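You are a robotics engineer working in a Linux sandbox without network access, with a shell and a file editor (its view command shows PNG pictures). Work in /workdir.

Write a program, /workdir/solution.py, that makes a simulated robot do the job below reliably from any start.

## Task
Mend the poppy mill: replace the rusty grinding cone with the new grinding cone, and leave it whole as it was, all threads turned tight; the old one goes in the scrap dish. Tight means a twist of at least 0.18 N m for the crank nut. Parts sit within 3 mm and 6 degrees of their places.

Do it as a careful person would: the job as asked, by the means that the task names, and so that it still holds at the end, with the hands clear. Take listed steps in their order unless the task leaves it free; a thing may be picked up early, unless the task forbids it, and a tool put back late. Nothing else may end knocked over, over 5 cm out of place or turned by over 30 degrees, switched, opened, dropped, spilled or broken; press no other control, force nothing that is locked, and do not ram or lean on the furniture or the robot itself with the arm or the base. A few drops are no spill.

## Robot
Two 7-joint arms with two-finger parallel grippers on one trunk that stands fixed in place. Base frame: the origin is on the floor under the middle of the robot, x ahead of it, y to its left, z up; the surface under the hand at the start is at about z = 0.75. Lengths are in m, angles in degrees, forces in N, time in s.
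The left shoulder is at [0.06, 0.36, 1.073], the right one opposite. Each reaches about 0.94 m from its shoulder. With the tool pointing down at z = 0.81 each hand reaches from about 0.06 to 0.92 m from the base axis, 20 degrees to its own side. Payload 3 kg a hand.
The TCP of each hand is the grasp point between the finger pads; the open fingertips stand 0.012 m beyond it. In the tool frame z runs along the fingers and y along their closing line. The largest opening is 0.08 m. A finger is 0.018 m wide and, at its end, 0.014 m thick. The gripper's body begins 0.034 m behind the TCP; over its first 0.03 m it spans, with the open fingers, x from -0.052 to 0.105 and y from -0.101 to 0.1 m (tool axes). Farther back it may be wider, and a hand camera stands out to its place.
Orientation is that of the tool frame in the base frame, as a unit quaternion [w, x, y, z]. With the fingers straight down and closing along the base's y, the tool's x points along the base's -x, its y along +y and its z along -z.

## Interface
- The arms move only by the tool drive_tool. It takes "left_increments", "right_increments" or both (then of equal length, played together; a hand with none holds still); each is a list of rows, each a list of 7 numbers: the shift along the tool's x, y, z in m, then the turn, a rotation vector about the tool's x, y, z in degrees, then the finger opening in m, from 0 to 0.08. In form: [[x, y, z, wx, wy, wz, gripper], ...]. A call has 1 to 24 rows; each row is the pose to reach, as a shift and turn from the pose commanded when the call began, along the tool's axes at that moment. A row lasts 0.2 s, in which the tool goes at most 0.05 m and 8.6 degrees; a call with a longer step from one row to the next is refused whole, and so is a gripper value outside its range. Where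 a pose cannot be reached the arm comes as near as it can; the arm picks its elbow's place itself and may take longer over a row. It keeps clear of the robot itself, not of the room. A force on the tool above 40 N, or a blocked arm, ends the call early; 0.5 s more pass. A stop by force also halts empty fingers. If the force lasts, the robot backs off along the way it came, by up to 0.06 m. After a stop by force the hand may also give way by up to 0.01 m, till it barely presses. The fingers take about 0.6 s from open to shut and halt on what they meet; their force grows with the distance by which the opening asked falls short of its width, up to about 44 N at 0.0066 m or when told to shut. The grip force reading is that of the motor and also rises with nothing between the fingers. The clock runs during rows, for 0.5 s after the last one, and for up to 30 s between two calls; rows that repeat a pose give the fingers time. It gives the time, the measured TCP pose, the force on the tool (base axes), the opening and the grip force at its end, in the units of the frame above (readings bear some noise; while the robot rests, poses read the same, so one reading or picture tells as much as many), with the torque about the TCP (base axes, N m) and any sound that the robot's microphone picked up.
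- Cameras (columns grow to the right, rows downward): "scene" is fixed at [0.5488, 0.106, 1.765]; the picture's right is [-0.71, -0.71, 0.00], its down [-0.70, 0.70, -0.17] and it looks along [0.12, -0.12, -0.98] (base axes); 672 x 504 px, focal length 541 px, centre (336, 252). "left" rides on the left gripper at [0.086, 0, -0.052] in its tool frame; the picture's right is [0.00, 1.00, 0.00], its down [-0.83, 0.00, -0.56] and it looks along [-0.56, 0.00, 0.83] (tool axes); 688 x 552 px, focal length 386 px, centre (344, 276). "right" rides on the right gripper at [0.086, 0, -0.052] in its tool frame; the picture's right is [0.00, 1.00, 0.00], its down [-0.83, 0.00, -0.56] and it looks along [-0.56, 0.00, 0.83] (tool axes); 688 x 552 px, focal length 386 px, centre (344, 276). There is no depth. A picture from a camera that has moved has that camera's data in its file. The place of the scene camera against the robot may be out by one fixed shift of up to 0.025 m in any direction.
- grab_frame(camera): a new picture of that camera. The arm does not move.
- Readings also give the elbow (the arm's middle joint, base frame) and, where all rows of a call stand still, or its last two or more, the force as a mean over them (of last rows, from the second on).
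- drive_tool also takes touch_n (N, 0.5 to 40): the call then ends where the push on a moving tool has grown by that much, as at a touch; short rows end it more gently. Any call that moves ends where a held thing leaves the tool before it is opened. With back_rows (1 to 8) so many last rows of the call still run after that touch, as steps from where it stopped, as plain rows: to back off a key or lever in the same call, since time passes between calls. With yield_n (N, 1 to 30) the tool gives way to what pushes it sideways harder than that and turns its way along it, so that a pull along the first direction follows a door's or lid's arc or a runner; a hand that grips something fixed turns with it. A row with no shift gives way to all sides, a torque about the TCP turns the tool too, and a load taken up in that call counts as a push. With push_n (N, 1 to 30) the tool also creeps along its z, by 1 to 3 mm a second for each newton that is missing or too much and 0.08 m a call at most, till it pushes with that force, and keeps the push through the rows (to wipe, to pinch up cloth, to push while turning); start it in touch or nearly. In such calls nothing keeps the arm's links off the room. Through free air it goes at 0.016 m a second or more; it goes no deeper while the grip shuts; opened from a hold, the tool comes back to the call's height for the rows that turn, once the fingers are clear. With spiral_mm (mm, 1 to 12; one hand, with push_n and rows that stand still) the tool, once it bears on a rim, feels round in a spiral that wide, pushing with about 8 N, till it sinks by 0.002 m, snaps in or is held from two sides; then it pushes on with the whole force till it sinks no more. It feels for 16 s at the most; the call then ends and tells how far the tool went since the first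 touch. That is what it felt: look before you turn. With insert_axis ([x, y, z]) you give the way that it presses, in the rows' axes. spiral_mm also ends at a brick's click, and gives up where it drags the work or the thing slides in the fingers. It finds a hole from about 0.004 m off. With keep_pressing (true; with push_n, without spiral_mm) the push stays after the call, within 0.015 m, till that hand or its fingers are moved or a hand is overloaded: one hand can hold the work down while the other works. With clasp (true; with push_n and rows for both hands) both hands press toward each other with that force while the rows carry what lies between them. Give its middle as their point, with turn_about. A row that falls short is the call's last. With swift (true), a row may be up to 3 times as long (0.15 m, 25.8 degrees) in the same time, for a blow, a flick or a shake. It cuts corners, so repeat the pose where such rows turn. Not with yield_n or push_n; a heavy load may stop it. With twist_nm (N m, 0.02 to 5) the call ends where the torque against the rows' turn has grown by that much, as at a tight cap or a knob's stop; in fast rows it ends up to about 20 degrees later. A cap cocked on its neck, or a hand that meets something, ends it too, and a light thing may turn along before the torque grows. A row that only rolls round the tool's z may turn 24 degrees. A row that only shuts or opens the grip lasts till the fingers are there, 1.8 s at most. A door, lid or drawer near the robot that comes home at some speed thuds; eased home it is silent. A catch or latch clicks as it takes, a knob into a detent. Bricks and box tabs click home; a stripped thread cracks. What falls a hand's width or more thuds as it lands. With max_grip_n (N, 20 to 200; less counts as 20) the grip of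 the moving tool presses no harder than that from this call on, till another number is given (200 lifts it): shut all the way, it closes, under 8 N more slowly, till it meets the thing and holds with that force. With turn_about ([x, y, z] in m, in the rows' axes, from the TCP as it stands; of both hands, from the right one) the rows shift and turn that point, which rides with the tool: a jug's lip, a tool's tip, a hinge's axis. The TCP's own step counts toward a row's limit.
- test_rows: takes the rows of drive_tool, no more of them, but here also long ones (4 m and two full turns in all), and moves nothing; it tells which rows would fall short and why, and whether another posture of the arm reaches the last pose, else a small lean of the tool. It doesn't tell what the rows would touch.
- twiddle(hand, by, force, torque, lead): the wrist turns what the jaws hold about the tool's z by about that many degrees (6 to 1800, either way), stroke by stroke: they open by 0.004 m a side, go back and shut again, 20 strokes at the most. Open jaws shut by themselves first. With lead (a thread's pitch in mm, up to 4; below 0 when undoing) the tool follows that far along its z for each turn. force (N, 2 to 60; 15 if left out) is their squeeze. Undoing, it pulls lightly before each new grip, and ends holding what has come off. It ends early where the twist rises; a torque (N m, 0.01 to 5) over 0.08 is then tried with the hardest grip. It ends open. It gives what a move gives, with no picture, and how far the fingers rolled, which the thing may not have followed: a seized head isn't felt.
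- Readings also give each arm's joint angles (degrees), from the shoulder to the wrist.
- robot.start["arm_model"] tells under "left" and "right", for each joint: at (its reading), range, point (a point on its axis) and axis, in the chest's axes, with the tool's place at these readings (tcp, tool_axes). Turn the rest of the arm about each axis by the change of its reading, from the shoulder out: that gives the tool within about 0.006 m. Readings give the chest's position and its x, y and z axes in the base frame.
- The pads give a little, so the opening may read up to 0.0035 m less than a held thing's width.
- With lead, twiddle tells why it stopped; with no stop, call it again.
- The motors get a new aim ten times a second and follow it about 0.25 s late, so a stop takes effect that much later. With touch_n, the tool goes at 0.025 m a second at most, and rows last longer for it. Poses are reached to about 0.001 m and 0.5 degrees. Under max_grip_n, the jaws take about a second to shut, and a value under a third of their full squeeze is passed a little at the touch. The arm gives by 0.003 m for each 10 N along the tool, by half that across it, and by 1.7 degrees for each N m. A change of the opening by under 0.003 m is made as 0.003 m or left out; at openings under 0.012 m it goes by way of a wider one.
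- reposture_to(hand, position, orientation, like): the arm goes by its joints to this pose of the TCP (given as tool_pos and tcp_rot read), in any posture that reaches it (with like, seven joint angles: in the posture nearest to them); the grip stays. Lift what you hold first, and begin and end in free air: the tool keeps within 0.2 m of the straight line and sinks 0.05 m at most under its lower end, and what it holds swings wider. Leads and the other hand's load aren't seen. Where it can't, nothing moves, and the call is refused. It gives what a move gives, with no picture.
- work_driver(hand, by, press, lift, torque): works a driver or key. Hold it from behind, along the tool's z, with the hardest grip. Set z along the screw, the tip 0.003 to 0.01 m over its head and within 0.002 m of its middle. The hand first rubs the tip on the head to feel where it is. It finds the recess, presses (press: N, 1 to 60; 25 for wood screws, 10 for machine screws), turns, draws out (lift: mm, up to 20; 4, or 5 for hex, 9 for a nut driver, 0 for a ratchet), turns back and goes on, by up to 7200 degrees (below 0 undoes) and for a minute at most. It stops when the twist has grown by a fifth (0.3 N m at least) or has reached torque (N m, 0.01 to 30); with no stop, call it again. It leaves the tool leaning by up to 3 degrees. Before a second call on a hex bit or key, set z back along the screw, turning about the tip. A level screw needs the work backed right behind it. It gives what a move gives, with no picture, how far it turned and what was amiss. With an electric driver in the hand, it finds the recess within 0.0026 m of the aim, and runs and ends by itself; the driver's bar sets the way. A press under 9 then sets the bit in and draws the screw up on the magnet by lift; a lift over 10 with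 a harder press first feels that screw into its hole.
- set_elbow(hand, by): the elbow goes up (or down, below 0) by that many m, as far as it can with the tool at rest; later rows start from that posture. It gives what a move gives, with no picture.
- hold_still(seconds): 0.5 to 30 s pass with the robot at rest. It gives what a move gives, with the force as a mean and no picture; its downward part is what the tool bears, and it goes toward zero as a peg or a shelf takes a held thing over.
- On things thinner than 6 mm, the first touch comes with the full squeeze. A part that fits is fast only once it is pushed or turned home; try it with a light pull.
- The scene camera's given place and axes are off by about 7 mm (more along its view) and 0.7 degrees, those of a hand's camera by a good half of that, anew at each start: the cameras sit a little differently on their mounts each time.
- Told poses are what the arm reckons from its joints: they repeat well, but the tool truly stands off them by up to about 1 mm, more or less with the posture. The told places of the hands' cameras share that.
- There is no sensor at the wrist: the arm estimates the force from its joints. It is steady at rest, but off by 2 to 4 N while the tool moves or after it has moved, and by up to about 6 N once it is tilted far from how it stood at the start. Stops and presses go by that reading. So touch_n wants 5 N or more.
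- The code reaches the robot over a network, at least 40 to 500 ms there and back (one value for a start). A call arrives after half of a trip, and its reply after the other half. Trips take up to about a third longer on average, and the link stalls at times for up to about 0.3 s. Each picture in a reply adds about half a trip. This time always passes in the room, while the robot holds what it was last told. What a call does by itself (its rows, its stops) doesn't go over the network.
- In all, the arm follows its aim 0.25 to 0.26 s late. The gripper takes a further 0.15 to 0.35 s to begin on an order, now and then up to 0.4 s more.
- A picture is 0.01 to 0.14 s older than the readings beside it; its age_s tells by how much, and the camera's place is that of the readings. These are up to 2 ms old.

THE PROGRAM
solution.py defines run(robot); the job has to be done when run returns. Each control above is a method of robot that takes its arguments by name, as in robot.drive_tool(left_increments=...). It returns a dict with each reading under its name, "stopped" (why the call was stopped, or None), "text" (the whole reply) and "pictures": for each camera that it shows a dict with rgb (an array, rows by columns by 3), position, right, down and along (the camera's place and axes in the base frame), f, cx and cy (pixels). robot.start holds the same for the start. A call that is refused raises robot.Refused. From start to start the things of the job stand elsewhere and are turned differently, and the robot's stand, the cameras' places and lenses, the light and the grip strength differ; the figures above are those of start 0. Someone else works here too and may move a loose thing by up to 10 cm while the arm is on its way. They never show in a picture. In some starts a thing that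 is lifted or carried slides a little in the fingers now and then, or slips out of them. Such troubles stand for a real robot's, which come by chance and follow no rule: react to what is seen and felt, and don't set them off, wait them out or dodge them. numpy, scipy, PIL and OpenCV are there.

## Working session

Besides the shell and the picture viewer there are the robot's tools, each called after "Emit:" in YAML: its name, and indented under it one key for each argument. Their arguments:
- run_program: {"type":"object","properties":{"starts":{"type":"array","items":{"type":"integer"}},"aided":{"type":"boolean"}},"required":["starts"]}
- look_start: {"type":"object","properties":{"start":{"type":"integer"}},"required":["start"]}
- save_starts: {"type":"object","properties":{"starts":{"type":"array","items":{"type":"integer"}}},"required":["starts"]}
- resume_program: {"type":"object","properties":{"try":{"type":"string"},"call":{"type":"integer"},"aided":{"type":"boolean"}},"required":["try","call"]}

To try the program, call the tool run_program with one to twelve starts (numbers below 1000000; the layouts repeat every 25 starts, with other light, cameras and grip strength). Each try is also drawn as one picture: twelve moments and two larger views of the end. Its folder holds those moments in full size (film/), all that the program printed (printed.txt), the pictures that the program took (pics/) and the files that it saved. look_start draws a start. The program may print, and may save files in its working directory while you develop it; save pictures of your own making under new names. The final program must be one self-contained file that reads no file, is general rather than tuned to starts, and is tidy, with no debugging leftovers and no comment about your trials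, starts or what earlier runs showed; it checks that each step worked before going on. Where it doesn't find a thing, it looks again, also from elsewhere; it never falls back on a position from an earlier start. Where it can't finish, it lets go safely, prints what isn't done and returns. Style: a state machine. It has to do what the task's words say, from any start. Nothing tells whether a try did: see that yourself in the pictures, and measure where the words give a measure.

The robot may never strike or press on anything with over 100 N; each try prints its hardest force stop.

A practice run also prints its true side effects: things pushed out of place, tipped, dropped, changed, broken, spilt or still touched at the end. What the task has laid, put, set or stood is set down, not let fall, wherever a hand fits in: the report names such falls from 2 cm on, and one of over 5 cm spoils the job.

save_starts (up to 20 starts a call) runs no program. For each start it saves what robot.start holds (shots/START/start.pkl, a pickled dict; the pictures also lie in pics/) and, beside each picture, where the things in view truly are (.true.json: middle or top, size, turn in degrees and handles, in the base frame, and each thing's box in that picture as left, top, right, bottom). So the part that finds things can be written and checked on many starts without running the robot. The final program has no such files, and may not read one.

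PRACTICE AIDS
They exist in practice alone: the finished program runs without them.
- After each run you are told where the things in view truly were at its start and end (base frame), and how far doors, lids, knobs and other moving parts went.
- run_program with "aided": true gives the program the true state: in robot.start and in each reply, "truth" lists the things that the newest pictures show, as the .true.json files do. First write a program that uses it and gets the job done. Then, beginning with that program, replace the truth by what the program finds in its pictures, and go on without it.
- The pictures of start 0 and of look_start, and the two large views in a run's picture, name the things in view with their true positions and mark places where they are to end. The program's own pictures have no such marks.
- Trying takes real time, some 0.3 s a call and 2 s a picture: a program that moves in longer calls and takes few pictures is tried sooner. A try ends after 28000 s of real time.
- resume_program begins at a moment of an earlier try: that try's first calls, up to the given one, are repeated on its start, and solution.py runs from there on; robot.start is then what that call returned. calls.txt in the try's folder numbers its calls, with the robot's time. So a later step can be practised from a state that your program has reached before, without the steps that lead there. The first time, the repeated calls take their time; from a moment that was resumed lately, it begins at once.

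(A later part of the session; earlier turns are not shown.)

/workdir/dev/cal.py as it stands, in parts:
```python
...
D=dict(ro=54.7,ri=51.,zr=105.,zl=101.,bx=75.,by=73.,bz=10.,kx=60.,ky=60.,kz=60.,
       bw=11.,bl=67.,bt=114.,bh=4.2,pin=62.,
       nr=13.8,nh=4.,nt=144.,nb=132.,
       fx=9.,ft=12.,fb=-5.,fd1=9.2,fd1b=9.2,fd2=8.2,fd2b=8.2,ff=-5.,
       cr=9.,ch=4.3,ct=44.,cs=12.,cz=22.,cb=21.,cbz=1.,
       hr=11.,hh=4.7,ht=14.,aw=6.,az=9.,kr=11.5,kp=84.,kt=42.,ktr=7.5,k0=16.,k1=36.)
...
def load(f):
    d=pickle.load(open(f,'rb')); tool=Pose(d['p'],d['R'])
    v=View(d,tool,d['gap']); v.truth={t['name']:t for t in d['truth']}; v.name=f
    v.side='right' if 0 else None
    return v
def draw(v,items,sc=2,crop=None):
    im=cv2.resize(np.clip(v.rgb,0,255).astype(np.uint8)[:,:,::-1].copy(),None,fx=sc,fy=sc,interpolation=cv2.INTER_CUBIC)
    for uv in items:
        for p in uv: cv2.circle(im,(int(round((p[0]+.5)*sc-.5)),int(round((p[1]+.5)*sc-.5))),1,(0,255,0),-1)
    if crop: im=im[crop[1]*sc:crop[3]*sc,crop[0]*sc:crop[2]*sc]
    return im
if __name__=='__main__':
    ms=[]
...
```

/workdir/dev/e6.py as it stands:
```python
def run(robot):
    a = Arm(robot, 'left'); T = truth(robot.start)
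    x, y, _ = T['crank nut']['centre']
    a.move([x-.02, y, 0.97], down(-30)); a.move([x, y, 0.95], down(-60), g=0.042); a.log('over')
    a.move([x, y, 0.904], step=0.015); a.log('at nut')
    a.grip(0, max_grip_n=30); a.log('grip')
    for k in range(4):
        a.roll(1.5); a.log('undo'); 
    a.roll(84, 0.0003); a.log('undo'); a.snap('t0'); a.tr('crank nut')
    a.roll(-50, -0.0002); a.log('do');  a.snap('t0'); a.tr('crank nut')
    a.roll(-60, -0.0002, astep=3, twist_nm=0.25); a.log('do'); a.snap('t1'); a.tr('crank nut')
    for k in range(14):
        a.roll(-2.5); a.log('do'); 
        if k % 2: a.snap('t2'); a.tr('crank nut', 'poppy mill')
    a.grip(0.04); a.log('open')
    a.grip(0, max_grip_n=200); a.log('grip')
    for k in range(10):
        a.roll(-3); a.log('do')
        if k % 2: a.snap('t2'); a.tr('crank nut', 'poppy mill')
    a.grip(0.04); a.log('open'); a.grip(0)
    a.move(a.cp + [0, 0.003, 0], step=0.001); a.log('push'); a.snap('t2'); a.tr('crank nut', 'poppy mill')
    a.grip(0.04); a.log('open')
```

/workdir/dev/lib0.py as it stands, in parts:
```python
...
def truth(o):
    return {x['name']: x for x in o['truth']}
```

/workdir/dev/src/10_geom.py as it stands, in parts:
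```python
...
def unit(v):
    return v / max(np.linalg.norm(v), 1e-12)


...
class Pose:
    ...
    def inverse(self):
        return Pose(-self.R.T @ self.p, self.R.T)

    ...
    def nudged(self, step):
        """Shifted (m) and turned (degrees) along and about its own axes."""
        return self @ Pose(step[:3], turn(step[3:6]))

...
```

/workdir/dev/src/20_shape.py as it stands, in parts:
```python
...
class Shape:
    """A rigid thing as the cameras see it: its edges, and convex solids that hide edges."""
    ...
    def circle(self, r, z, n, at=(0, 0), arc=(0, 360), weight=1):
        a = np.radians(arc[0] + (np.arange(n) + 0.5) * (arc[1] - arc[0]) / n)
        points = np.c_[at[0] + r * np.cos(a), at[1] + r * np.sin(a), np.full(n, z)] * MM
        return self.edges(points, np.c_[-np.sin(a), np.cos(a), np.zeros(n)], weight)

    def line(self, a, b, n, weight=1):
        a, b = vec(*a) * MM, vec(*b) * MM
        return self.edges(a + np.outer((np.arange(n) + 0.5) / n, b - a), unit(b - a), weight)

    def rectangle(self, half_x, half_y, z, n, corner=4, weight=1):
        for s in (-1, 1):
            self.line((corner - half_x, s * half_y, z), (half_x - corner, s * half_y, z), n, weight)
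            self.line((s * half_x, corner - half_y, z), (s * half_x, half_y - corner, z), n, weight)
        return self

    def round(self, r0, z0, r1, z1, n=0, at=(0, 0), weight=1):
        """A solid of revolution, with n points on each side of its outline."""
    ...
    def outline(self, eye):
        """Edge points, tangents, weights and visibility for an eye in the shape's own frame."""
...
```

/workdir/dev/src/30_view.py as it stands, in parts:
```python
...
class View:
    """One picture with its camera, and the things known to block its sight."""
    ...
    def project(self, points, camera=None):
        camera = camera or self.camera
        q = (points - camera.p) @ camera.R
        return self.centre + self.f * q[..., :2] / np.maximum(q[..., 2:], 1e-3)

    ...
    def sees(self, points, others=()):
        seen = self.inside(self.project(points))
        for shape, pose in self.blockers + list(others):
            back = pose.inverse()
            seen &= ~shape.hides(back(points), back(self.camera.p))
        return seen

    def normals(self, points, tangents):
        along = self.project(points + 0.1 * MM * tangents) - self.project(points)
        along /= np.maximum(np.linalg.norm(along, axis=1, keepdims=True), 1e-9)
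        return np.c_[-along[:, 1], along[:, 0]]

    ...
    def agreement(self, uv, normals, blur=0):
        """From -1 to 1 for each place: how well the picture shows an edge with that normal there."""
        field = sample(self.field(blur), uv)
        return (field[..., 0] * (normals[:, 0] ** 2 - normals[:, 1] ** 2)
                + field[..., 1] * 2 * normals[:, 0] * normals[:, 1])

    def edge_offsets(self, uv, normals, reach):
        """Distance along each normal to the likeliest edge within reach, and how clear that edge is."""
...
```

View /workdir/dev/m1.png

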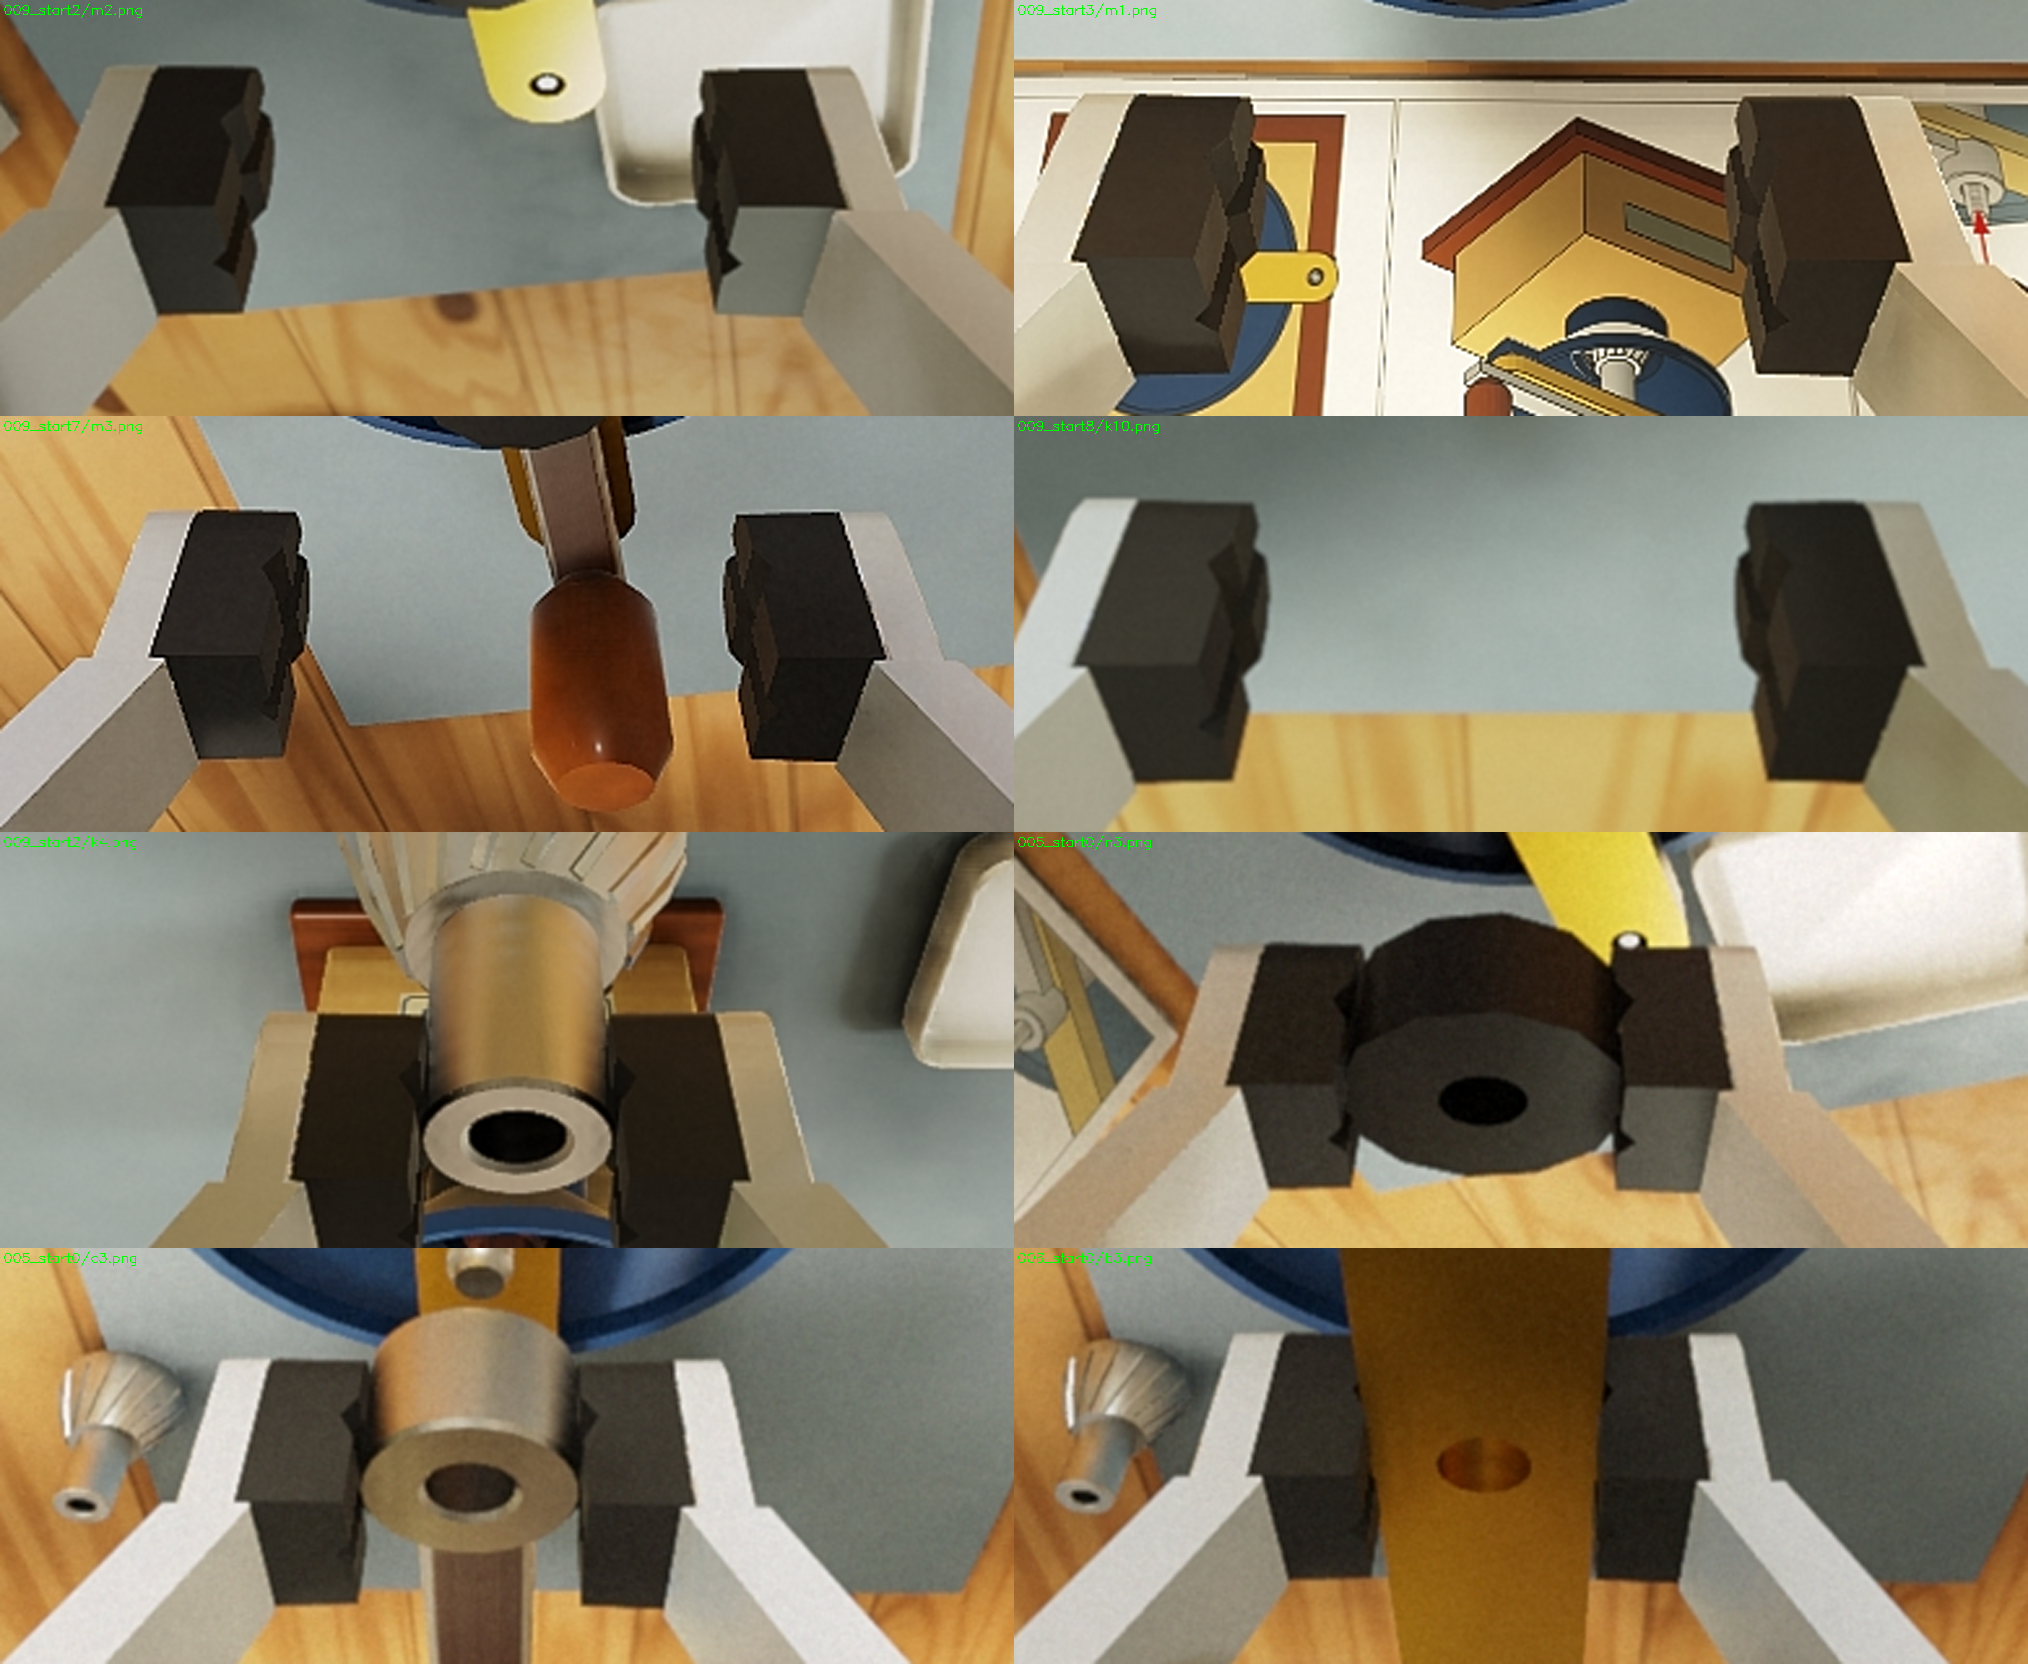

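```bash
cd /workdir/dev; cat > ba.py <<'E'
from cal import *
import scipy.sparse as sp, scipy.sparse.linalg as spl, os
D.update(fb=-2.3,ff=-2.3)
al=unit(vec(-0.562,0,0.827)); ri=vec(0,1,0)
MOUNT=Pose([.0864,0,-.052],np.c_[ri,np.cross(al,ri),al])
def fing(D,gap):
    s=Shape()
    for k in (-1,1):
        y=lambda d:k*(gap/2/MM+d)
        s.line((9,y(2),D['ft']),(9,y(8.0),D['ft']),8)
        s.line((9,y(D['fd1']),-1),(9,y(D['fd1b']),10.5),10)
        s.line((7,y(D['fd2']),D['fb']),(-7.5,y(D['fd2b']),D['fb']),10)
        s.line((D['ffx'],y(1.5),D['fb']),(D['ffx'],y(6.5),D['fb']),8)
        s.line((9,y(2),D['fb']),(9,y(7),D['fb']),4,0.5)
    return s
D['ffx']=-9.
def finger_shape(gap):
    s=Shape()
    for k in (-1,1):
        y=lambda d:k*(gap/2/MM+d)
        lo,hi=sorted((y(-0.8),y(14.5)));s.box((-9.5,lo,-3),(9.5,hi,12.5))
        lo,hi=sorted((y(8),y(30)));s.box((-9.5,lo,-34),(9.5,hi,-2))
    return s
import cal; cal.finger_shape=finger_shape
def ld(f):
    d=pickle.load(open(f,'rb')); v=View(d); v.tool=v.told@MOUNT.inverse(); v.gap=d['gap']; v.blockers=[(finger_shape(v.gap),v.tool)]
    v.truth={t['name']:t for t in d['truth']}; v.name=f; v.ptool=Pose(d['p'],d['R']); return v
class BA:
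    def __init__(s): s.x={}; s.sig={}; s.x0={}; s.obs=[]; s.free=[]
    def par(s,k,sig,x=None):
        if k not in s.x: s.sig[k]=np.array(sig,float); s.x[k]=np.zeros(len(sig)) if x is None else np.array(x,float); s.x0[k]=s.x[k].copy()
        return k
    def add(s,view,build,dims,posef,keys,cams,others=(),infing=False): s.obs.append((view,build,dims,posef,keys,cams,others,infing))
    def cam(s,v,cams,x):
        c=v.told
        for k in cams: c=c.nudged(x[k])
        return c
    def step(s,reach,freeD=(),solve=True):
        keys=list(s.x); off={}; n=0
        for k in keys: off[k]=n; n+=len(s.x[k])
        for d in freeD: off[d]=n; n+=1
        H=np.zeros((n,n)); g=np.zeros(n); stats=[]
        for v,build,dims,posef,pk,cams,others,infing in s.obs:
            v.camera=s.cam(v,cams,s.x); sh=build(D); pose=posef(s.x)
            eye=pose.inverse()(v.camera.p)
            P,T,W,seen=sh.outline(eye)
            if not infing: seen&=v.sees(pose(P),others)
            uv=v.project(pose(P[seen])); N=v.normals(pose(P[seen]),T[seen]@pose.R.T)
            if not len(uv): continue
            o,c=v.edge_offsets(uv,N,reach)
            w=W[seen]*c/(1+(o/(0.35*reach))**2)**2/0.7**2
            cols=[];J=[]
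            for k in pk+cams:
                for i in range(len(s.x[k])):
                    x=dict(s.x); x[k]=x[k].copy(); e=s.sig[k][i]*0.01; x[k][i]+=e
                    J.append(((v.project(posef(x)(P[seen]),s.cam(v,cams if not infing else cams,x))-uv)*N).sum(1)/e); cols.append(off[k]+i)
            for d in dims:
                if d in freeD:
                    D2=dict(D); D2[d]+=0.01
                    J.append(((v.project(pose(build(D2).outline(eye)[0][seen]))-uv)*N).sum(1)/0.01); cols.append(off[d])
            J=np.array(J).T; H[np.ix_(cols,cols)]+=J.T@(J*w[:,None]); g[cols]+=J.T@(w*o)
            stats.append((v,uv,N,o,c,seen,build))
        for k in keys:
            i=np.arange(len(s.x[k]))+off[k]; H[i,i]+=1/s.sig[k]**2; g[i]-=(s.x[k]-s.x0[k])/s.sig[k]**2
        for d in freeD: H[off[d],off[d]]+=1.
        s.stats=stats
        if not solve: return
        dx=np.linalg.solve(H,g)
        for k in keys: s.x[k]=s.x[k]+dx[off[k]:off[k]+len(s.x[k])]
        for d in freeD: D[d]+=dx[off[d]]
        o=np.concatenate([t[3] for t in stats]); c=np.concatenate([t[4] for t in stats])
        print('reach',reach,'inl',np.mean((abs(o)<1)&(c>0.1)).round(3),'mad',np.median(abs(o[c>.1])).round(2),flush=True)
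def coarse(views):
    best=None
    g=np.array([[x,y,z] for x in np.arange(-9,9.1,.5) for y in np.arange(-9,9.1,.5) for z in np.arange(-9,9.1,1.5)])*MM
    sc=0
    for v in views:
        sh=fing(D,v.gap); P=v.tool(sh.points); N=v.normals(P,sh.tangents@v.tool.R.T)
        q=((P-v.told.p)@v.told.R)[None]-g[:,None]
        uv=v.centre+v.f*q[...,:2]/q[...,2:]
        sc=sc+v.agreement(uv,N,1.0).mean(1)
    return g[sc.argmax()],sc.max()/len(views)
if __name__=='__main__':
    B=BA(); groups={}
    for s in [1,2,3,4,5,6,7,8,9,10,19,20]:
        vs=[ld(f'../runs/009_start{s}/m{i}.pkl') for i in range(5)]; groups[s]=vs
        c,sc=coarse(vs); print(s,c*1e3,round(sc,2))
        ck=B.par(('cam',s),[.004]*3+[.4]*3); B.x[ck][:3]=c
        mk=B.par(('mill',s),[.001,.001,.0007,.05,.05,.1])
        m=vec(*vs[1].truth['poppy mill']['centre'][:2],.762)
        for i,v in enumerate(vs):
            vk=B.par(('v',s,i),[.0002]*3+[.03]*3)
            B.add(v,mill,list(D),lambda x,m=m,mk=mk,vk=vk:Pose(m).nudged(x[mk]).nudged(x[vk]),[mk,vk],[ck])
            B.add(v,lambda D,g=v.gap:fing(D,g),['ft','fb','fd1','fd1b','fd2','fd2b','ffx'],lambda x,v=v:v.tool,[],[ck],infing=True)
    F=['ft','fb','fd1','fd1b','fd2','fd2b','ffx']; M='ro ri zl bx by bz kx ky bw bl bh pin nr nh nt bt zr'.split()
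    for o in B.obs:
        if o[1] is mill: o[2][:]=M
    for r,fd in[(10,F),(8,F+['ro','ri','bx','by','kx','ky','nr','bw']),(6,F+M),(5,F+M),(4,F+M),(3,F+M),(3,F+M),(2,F+M),(2,F+M)]: B.step(r,fd)
    print({k:round(D[k],2) for k in F+M})
    for s in groups: print(s,B.x['cam',s]*([1e3]*3+[1]*3),B.x['mill',s]*([1e3]*3+[1]*3),np.array([B.x['v',s,i][:3] for i in range(5)]).std(0)*1e3)
    pickle.dump((D,B.x),open('ba1.pkl','wb'))
    ims=[]
    for s,i in[(2,1),(3,2),(7,3),(8,4)]:
        v=groups[s][i]; ims.append(draw(v,[t[1] for t in B.stats if t[0] is v],sc=2,crop=(90,0,600,500)))
    cv2.imwrite('m1.png',np.vstack([np.hstack(ims[:2]),np.hstack(ims[2:])]))
E
sed -i 's/^class BA:/View.__init__.__globals__["finger_shape"]=finger_shape\nclass BA:/' ba.py; time python3 ba.py
```

```text
1 [-6. -1.  9.] 0.48
2 [ 2.5  0.  -1.5] 0.89
3 [2.  0.5 9. ] 0.87
4 [-2.5 -6.  -1.5] 0.88
5 [-4.   0.5 -1.5] 0.85
6 [-0.5  3.   0. ] 0.87
7 [-1.5 -3.  -1.5] 0.8
8 [ 2.  -2.5 -7.5] 0.89
9 [-4. -1.  6.] 0.85
10 [ 2.5 -1.5  0. ] 0.87
19 [ 6.5 -1.  -7.5] 0.89
20 [ 0.5 -3.  -1.5] 0.88
reach 10 inl 0.3 mad 1.85
reach 8 inl 0.431 mad 1.22
reach 6 inl 0.472 mad 0.96
reach 5 inl 0.536 mad 0.74
reach 4 inl 0.591 mad 0.57
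reach 3 inl 0.623 mad 0.5
reach 3 inl 0.637 mad 0.47
reach 2 inl 0.658 mad 0.39
reach 2 inl 0.658 mad 0.38
{'ft': np.float64(11.04), 'fb': np.float64(-4.06), 'fd1': np.float64(9.47), 'fd1b': np.float64(9.44), 'fd2': np.float64(8.31), 'fd2b': np.float64(8.28), 'ffx': np.float64(-8.44), 'ro': np.float64(55.15), 'ri': np.float64(52.54), 'zl': np.float64(102.61), 'bx': np.float64(75.5), 'by': np.float64(74.1), 'bz': np.float64(9.16), 'kx': np.float64(60.76), 'ky': np.float64(60.7), 'bw': np.float64(11.2), 'bl': np.float64(66.95), 'bh': np.float64(3.75), 'pin': np.float64(62.76), 'nr': np.float64(14.03), 'nh': np.float64(3.85), 'nt': np.float64(142.45), 'bt': np.float64(111.62), 'zr': np.float64(104.92)}
1 [-5.79  0.35  8.23  0.14 -0.27  0.  ] [-0.47 -0.03  0.43  0.02 -0.02 -0.1 ] [0.16 0.16 0.08]
2 [ 2.67  0.94 -3.01  0.2  -0.19 -0.05] [ 0.37  0.08  0.57 -0.06 -0.07  0.1 ] [0.16 0.23 0.19]
3 [ 1.78  0.72  7.   -0.04  0.16 -0.12] [-0.75 -0.62 -0.08  0.03 -0.04 -0.06] [0.22 0.26 0.19]
4 [-2.66 -5.12 -3.05  0.05 -0.04 -0.08] [-0.92 -0.28 -0.23 -0.04  0.02 -0.08] [0.14 0.07 0.11]
5 [-4.17  1.5  -2.8   0.19 -0.13 -0.47] [-0.39 -0.64  0.08 -0.01  0.   -0.04] [0.1  0.1  0.12]
6 [-1.02  3.26 -1.03 -0.34  0.17 -0.57] [ 0.24  0.25  0.23 -0.02 -0.02  0.07] [0.3  0.21 0.16]
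7 [-1.05 -2.73 -3.89 -0.04 -0.17 -0.12] [ 0.26 -0.45  0.83 -0.06 -0.01  0.06] [0.14 0.08 0.19]
8 [ 2.31 -0.78 -9.4   0.52 -0.04 -0.  ] [-0.37 -0.4  -1.47 -0.08 -0.    0.16] [0.15 0.18 0.13]
9 [-3.23  0.64  4.56  0.43 -0.27  0.15] [ 0.07 -0.26  0.27 -0.03 -0.    0.04] [0.07 0.17 0.19]
10 [ 2.1  -0.73 -2.11  0.22  0.23  0.17] [ 0.32 -0.63  0.35 -0.03 -0.05  0.06] [0.23 0.02 0.07]
19 [ 6.43  0.04 -9.4   0.25  0.04 -0.27] [-0.34 -0.62 -0.99 -0.02  0.01  0.15] [0.19 0.24 0.13]
20 [ 0.08 -2.01 -3.35  0.32  0.35  0.3 ] [-0.41 -0.93 -0.23 -0.04  0.    0.03] [0.14 0.08 0.17]
real	0m41.518s
user	0m39.918s
sys	0m2.129s
```

View /workdir/dev/m1.png

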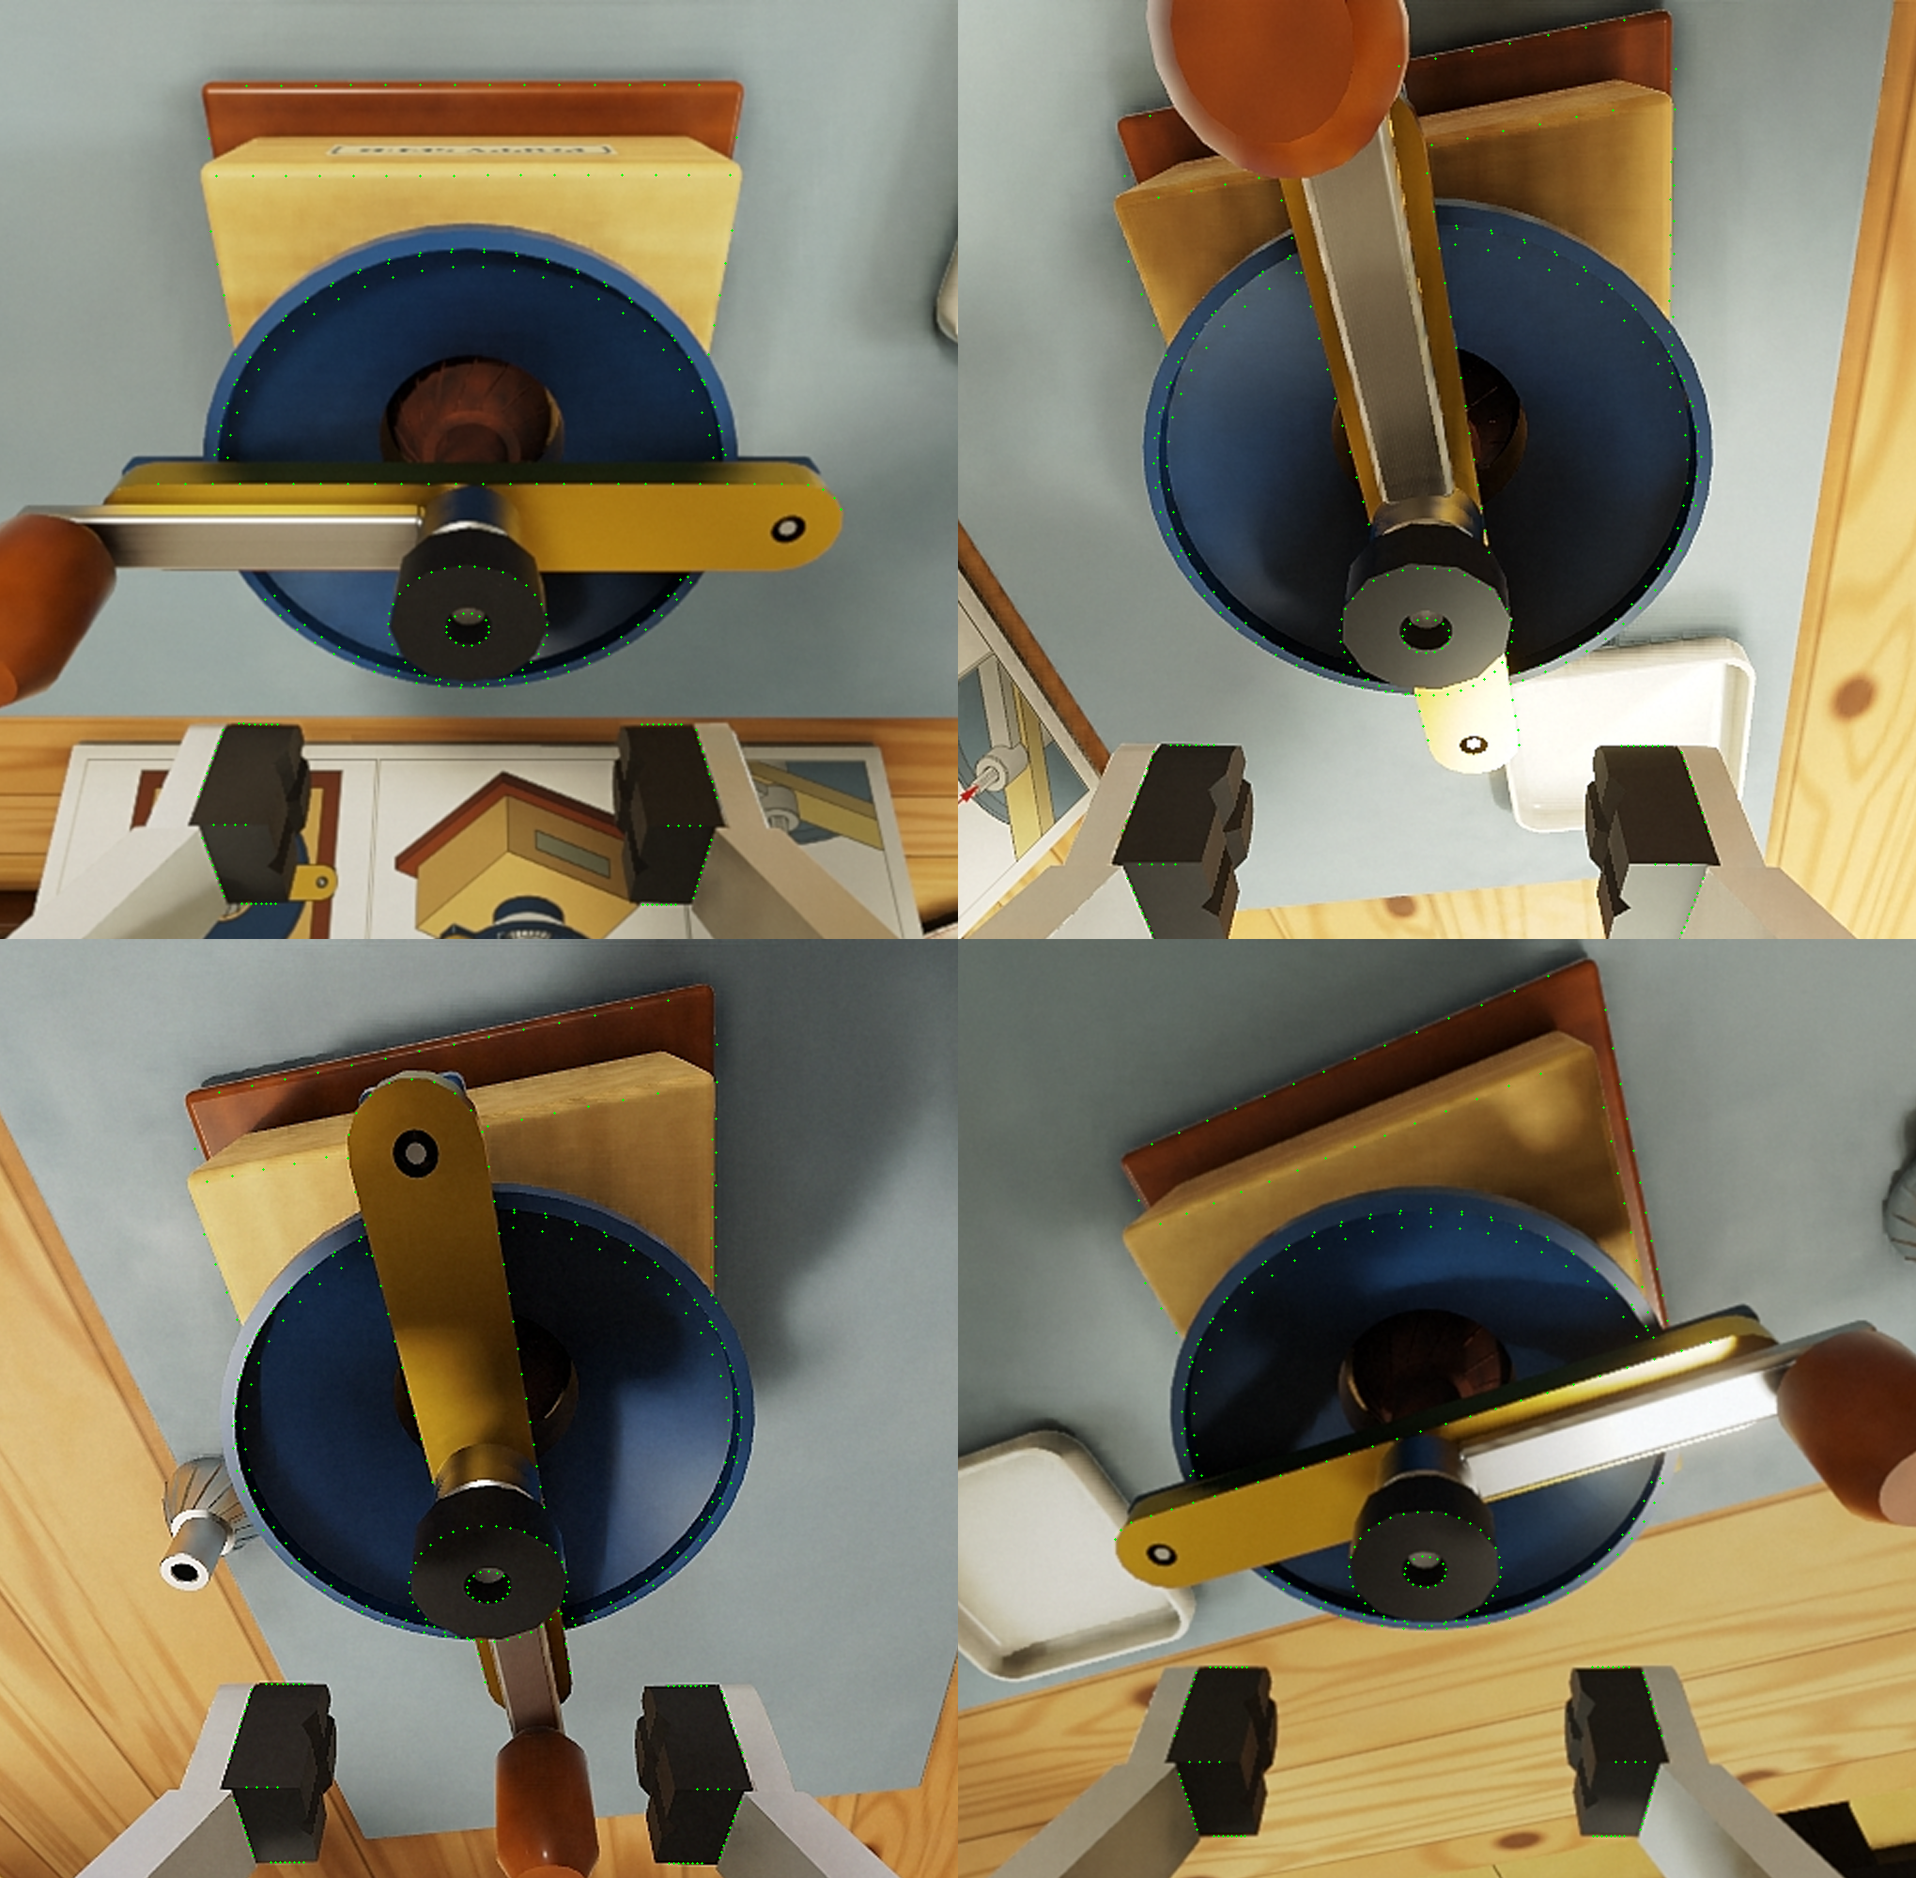

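```bash
cd /workdir/dev; cat > scan.py <<'E'
from ba import *
from scipy.ndimage import maximum_filter
Dn,X=pickle.load(open('ba1.pkl','rb'))
def scan(items,rs,zs,n=48,top=14):
    a=np.radians(np.arange(n)*360/n+3); acc=np.zeros((len(zs),len(rs)))
    for v,pose in items:
        for j,z in enumerate(zs):
            P=np.stack([np.outer(rs,np.cos(a)),np.outer(rs,np.sin(a)),np.full((len(rs),n),z)],-1)*MM
            N=v.normals(pose(P[len(rs)//2]),np.c_[-np.sin(a),np.cos(a),0*a]@pose.R.T)
            acc[j]+=v.agreement(v.project(pose(P)),N,0).mean(1)
    acc/=len(items); mx=maximum_filter(acc,5); pk=np.argwhere(acc==mx); pk=sorted(pk,key=lambda p:-acc[tuple(p)])[:top]
    print([(float(round(rs[i],1)),float(round(zs[j],1)),float(round(acc[j,i],2))) for j,i in pk]); return acc
if __name__=='__main__':
    items=[]
    for s in [2,4,5,6,7,10,20,9]:
        for i in range(5):
            v=ld(f'../runs/009_start{s}/m{i}.pkl'); v.camera=v.told.nudged(X['cam',s])
            items.append((v,Pose(vec(*v.truth['poppy mill']['centre'][:2],.762))))
    a=scan(items,np.arange(2,66,.25),np.arange(55,150,.25),top=20)
    cv2.imwrite('m1.png',cv2.resize(cv2.applyColorMap(np.clip(a[::-1]*400,0,255).astype(np.uint8),cv2.COLORMAP_JET),None,fx=2,fy=2))
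E
time python3 scan.py
```

```text
[(58.5, 101.2, 0.66), (13.8, 142.0, 0.65), (55.2, 102.8, 0.64), (4.2, 142.0, 0.63), (57.8, 94.8, 0.56), (54.8, 99.0, 0.49), (2.2, 139.5, 0.42), (14.0, 132.0, 0.42), (23.5, 72.5, 0.4), (20.2, 63.5, 0.38), (12.0, 128.5, 0.35), (48.5, 110.5, 0.34), (46.5, 112.5, 0.33), (17.5, 138.0, 0.32), (8.8, 147.0, 0.32), (5.5, 104.2, 0.3), (42.0, 117.0, 0.29), (41.0, 118.0, 0.29), (9.5, 136.2, 0.25), (31.5, 126.5, 0.24)]
real	0m23.241s
user	0m22.624s
sys	0m0.684s
```

View /workdir/dev/m1.png

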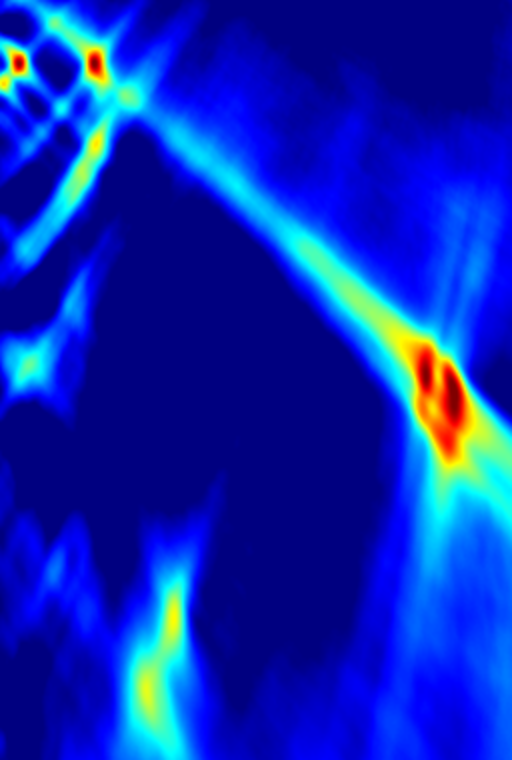

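```bash
cd /workdir/dev; cat > ba2.py <<'E'
from ba import *
Dn,X=pickle.load(open('ba1.pkl','rb')); D.update(Dn)
D.update(ro=58.,ri=55.,zr=104.5,zl=97.,rl=58.,nt=144.,bt=114.,nb=134.,nh=4.2,bh=4.5,bl=67,pin=67,bw=11,ft=11.5,fb=-3,ffx=-9,rt=23.5,zt=74.5,zi=100.5,rj=55.,kx=62,ky=62,bx=75,by=75,bz=10)
def mill(D):
    s=Shape()
    s.circle(D['ro'],D['zr'],60).circle(D['ri'],D['zr'],60).circle(D['rl'],D['zl'],60)
    s.rectangle(D['bx'],D['by'],D['bz'],10,8).rectangle(D['kx'],D['ky'],D['kz'],10,8)
    s.round(57.5,97,57.5,104).round(26,72,57,97).box((-60,-60,10),(60,60,59.5)).box((-10,-76,97),(10,76,104.5))
    for k in(-1,1): s.line((k*D['bw'],14,D['bt']),(k*D['bw'],66,D['bt']),16)
    s.circle(D['bw'],D['bt'],10,(0,D['bl']),(0,180)).circle(D['bh'],D['bt'],12,(0,D['pin']))
    s.box((-11,-70,105),(11,70,113)).round(11,105,11,113,at=(0,67)).round(11,105,11,113,at=(0,-67))
    s.round(11,114,11,128).box((-7,-90,118),(7,0,125)).round(12,124,12,156,at=(0,-84))
    s.circle(D['nr'],D['nt'],36).circle(D['nh'],D['nt'],16).round(D['nr'],D['nb'],D['nr'],D['nt']-.2)
    return s
if __name__=='__main__':
    B=BA(); groups={}
    F=['ft','fb','fd1','fd1b','fd2','fd2b','ffx']; M='ro ri zl rl bx by bz kx ky kz bw bl bh pin nr nh zr bt'.split()
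    for s in [1,2,3,4,5,6,7,8,9,10,19,20]:
        vs=[ld(f'../runs/009_start{s}/m{i}.pkl') for i in range(5)]; groups[s]=vs
        ck=B.par(('cam',s),[.004]*3+[.4]*3); B.x[ck]=X[ck]+vec(0,-.0011,.0016,0,0,0)*-1
        mk=B.par(('mill',s),[.001,.001,.0007,.05,.05,.1])
        m=vec(*vs[1].truth['poppy mill']['centre'][:2],.762)
        for i,v in enumerate(vs):
            vk=B.par(('v',s,i),[.0002]*3+[.03]*3)
            B.add(v,mill,M,lambda x,m=m,mk=mk,vk=vk:Pose(m).nudged(x[mk]).nudged(x[vk]),[mk,vk],[ck])
            B.add(v,lambda D,g=v.gap:fing(D,g),F,lambda x,v=v:v.tool,[],[ck],infing=True)
    for r,fd in[(10,F),(8,F+M),(6,F+M),(5,F+M),(4,F+M),(4,F+M),(3,F+M),(3,F+M),(3,F+M),(2,F+M),(2,F+M)]: B.step(r,fd)
    print({k:round(float(D[k]),2) for k in F+M})
    for s in groups: print(s,B.x['cam',s]*([1e3]*3+[1]*3),B.x['mill',s]*([1e3]*3+[1]*3),np.array([B.x['v',s,i][:3] for i in range(5)]).std(0)*1e3)
    print(np.mean([B.x['cam',s]*([1e3]*3+[1]*3) for s in groups],0))
    pickle.dump((D,B.x),open('ba2.pkl','wb'))
    ims=[]
    for s,i in[(1,1),(3,2),(7,3),(8,4)]:
        v=groups[s][i]; ims.append(draw(v,[t[1] for t in B.stats if t[0] is v],sc=2,crop=(110,0,580,420)))
    cv2.imwrite('m1.png',np.vstack([np.hstack(ims[:2]),np.hstack(ims[2:])]))
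E
time python3 ba2.py
```

```text
reach 10 inl 0.331 mad 1.64
reach 8 inl 0.521 mad 0.87
reach 6 inl 0.688 mad 0.4
reach 5 inl 0.728 mad 0.3
reach 4 inl 0.747 mad 0.27
reach 4 inl 0.756 mad 0.25
reach 3 inl 0.792 mad 0.23
reach 3 inl 0.806 mad 0.22
reach 3 inl 0.812 mad 0.21
reach 2 inl 0.818 mad 0.19
reach 2 inl 0.819 mad 0.19
{'ft': 9.01, 'fb': -5.52, 'fd1': 9.39, 'fd1b': 9.3, 'fd2': 8.57, 'fd2b': 8.57, 'ffx': -3.82, 'ro': 57.96, 'ri': 54.88, 'zl': 99.13, 'rl': 57.95, 'bx': 74.85, 'by': 74.82, 'bz': 7.65, 'kx': 61.92, 'ky': 61.85, 'kz': 57.98, 'bw': 11.17, 'bl': 66.64, 'bh': 3.45, 'pin': 67.05, 'nr': 13.74, 'nh': 4.21, 'zr': 104.94, 'bt': 114.02}
1 [-6.23  2.46  8.61 -0.04 -0.27  0.15] [ 0.08 -0.02  0.24 -0.   -0.03 -0.17] [0.31 0.23 0.36]
2 [ 2.58  1.67 -4.28 -0.07 -0.14 -0.07] [ 0.28  0.14  0.66 -0.06  0.01  0.14] [0.15 0.27 0.21]
3 [ 1.69  2.63  4.69  0.06  0.17 -0.18] [-1.14 -0.95  0.02 -0.02  0.07  0.  ] [0.33 0.36 0.59]
4 [-2.59 -4.34 -4.26 -0.23 -0.07 -0.05] [-0.9  -0.24 -0.09 -0.03  0.05 -0.12] [0.1  0.1  0.14]
5 [-4.18  2.17 -4.05 -0.11 -0.14 -0.47] [-0.23 -0.61  0.22  0.02 -0.03 -0.05] [0.08 0.06 0.11]
6 [-0.64  4.9  -2.02 -0.43 -0.02 -0.46] [ 0.1  -0.76 -0.77 -0.1  -0.06 -0.04] [0.55 0.57 0.28]
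7 [-1.05 -1.78 -5.19 -0.26 -0.19 -0.16] [ 0.46 -0.52  1.06 -0.11 -0.08  0.12] [0.12 0.15 0.28]
8 [  2.11  -0.08 -10.75   0.24   0.06  -0.02] [-0.43 -0.29 -1.63 -0.1   0.07  0.21] [0.3  0.26 0.13]
9 [-3.32  1.5   3.3   0.2  -0.23  0.14] [ 0.11 -0.17  0.24 -0.02 -0.    0.08] [0.11 0.19 0.22]
10 [ 1.95  0.15 -3.41  0.01  0.31  0.14] [ 0.26 -0.55  0.35 -0.01 -0.02  0.08] [0.18 0.05 0.12]
19 [  6.64   0.85 -10.82   0.08  -0.05  -0.29] [-0.37 -0.68 -1.32 -0.    0.04  0.22] [0.31 0.35 0.23]
20 [-0.13 -1.14 -4.64  0.11  0.44  0.25] [-0.55 -0.94  0.02 -0.06  0.09  0.1 ] [0.11 0.09 0.27]
[-0.26  0.75 -2.74 -0.04 -0.01 -0.08]
real	0m40.221s
user	0m39.482s
sys	0m0.711s
```

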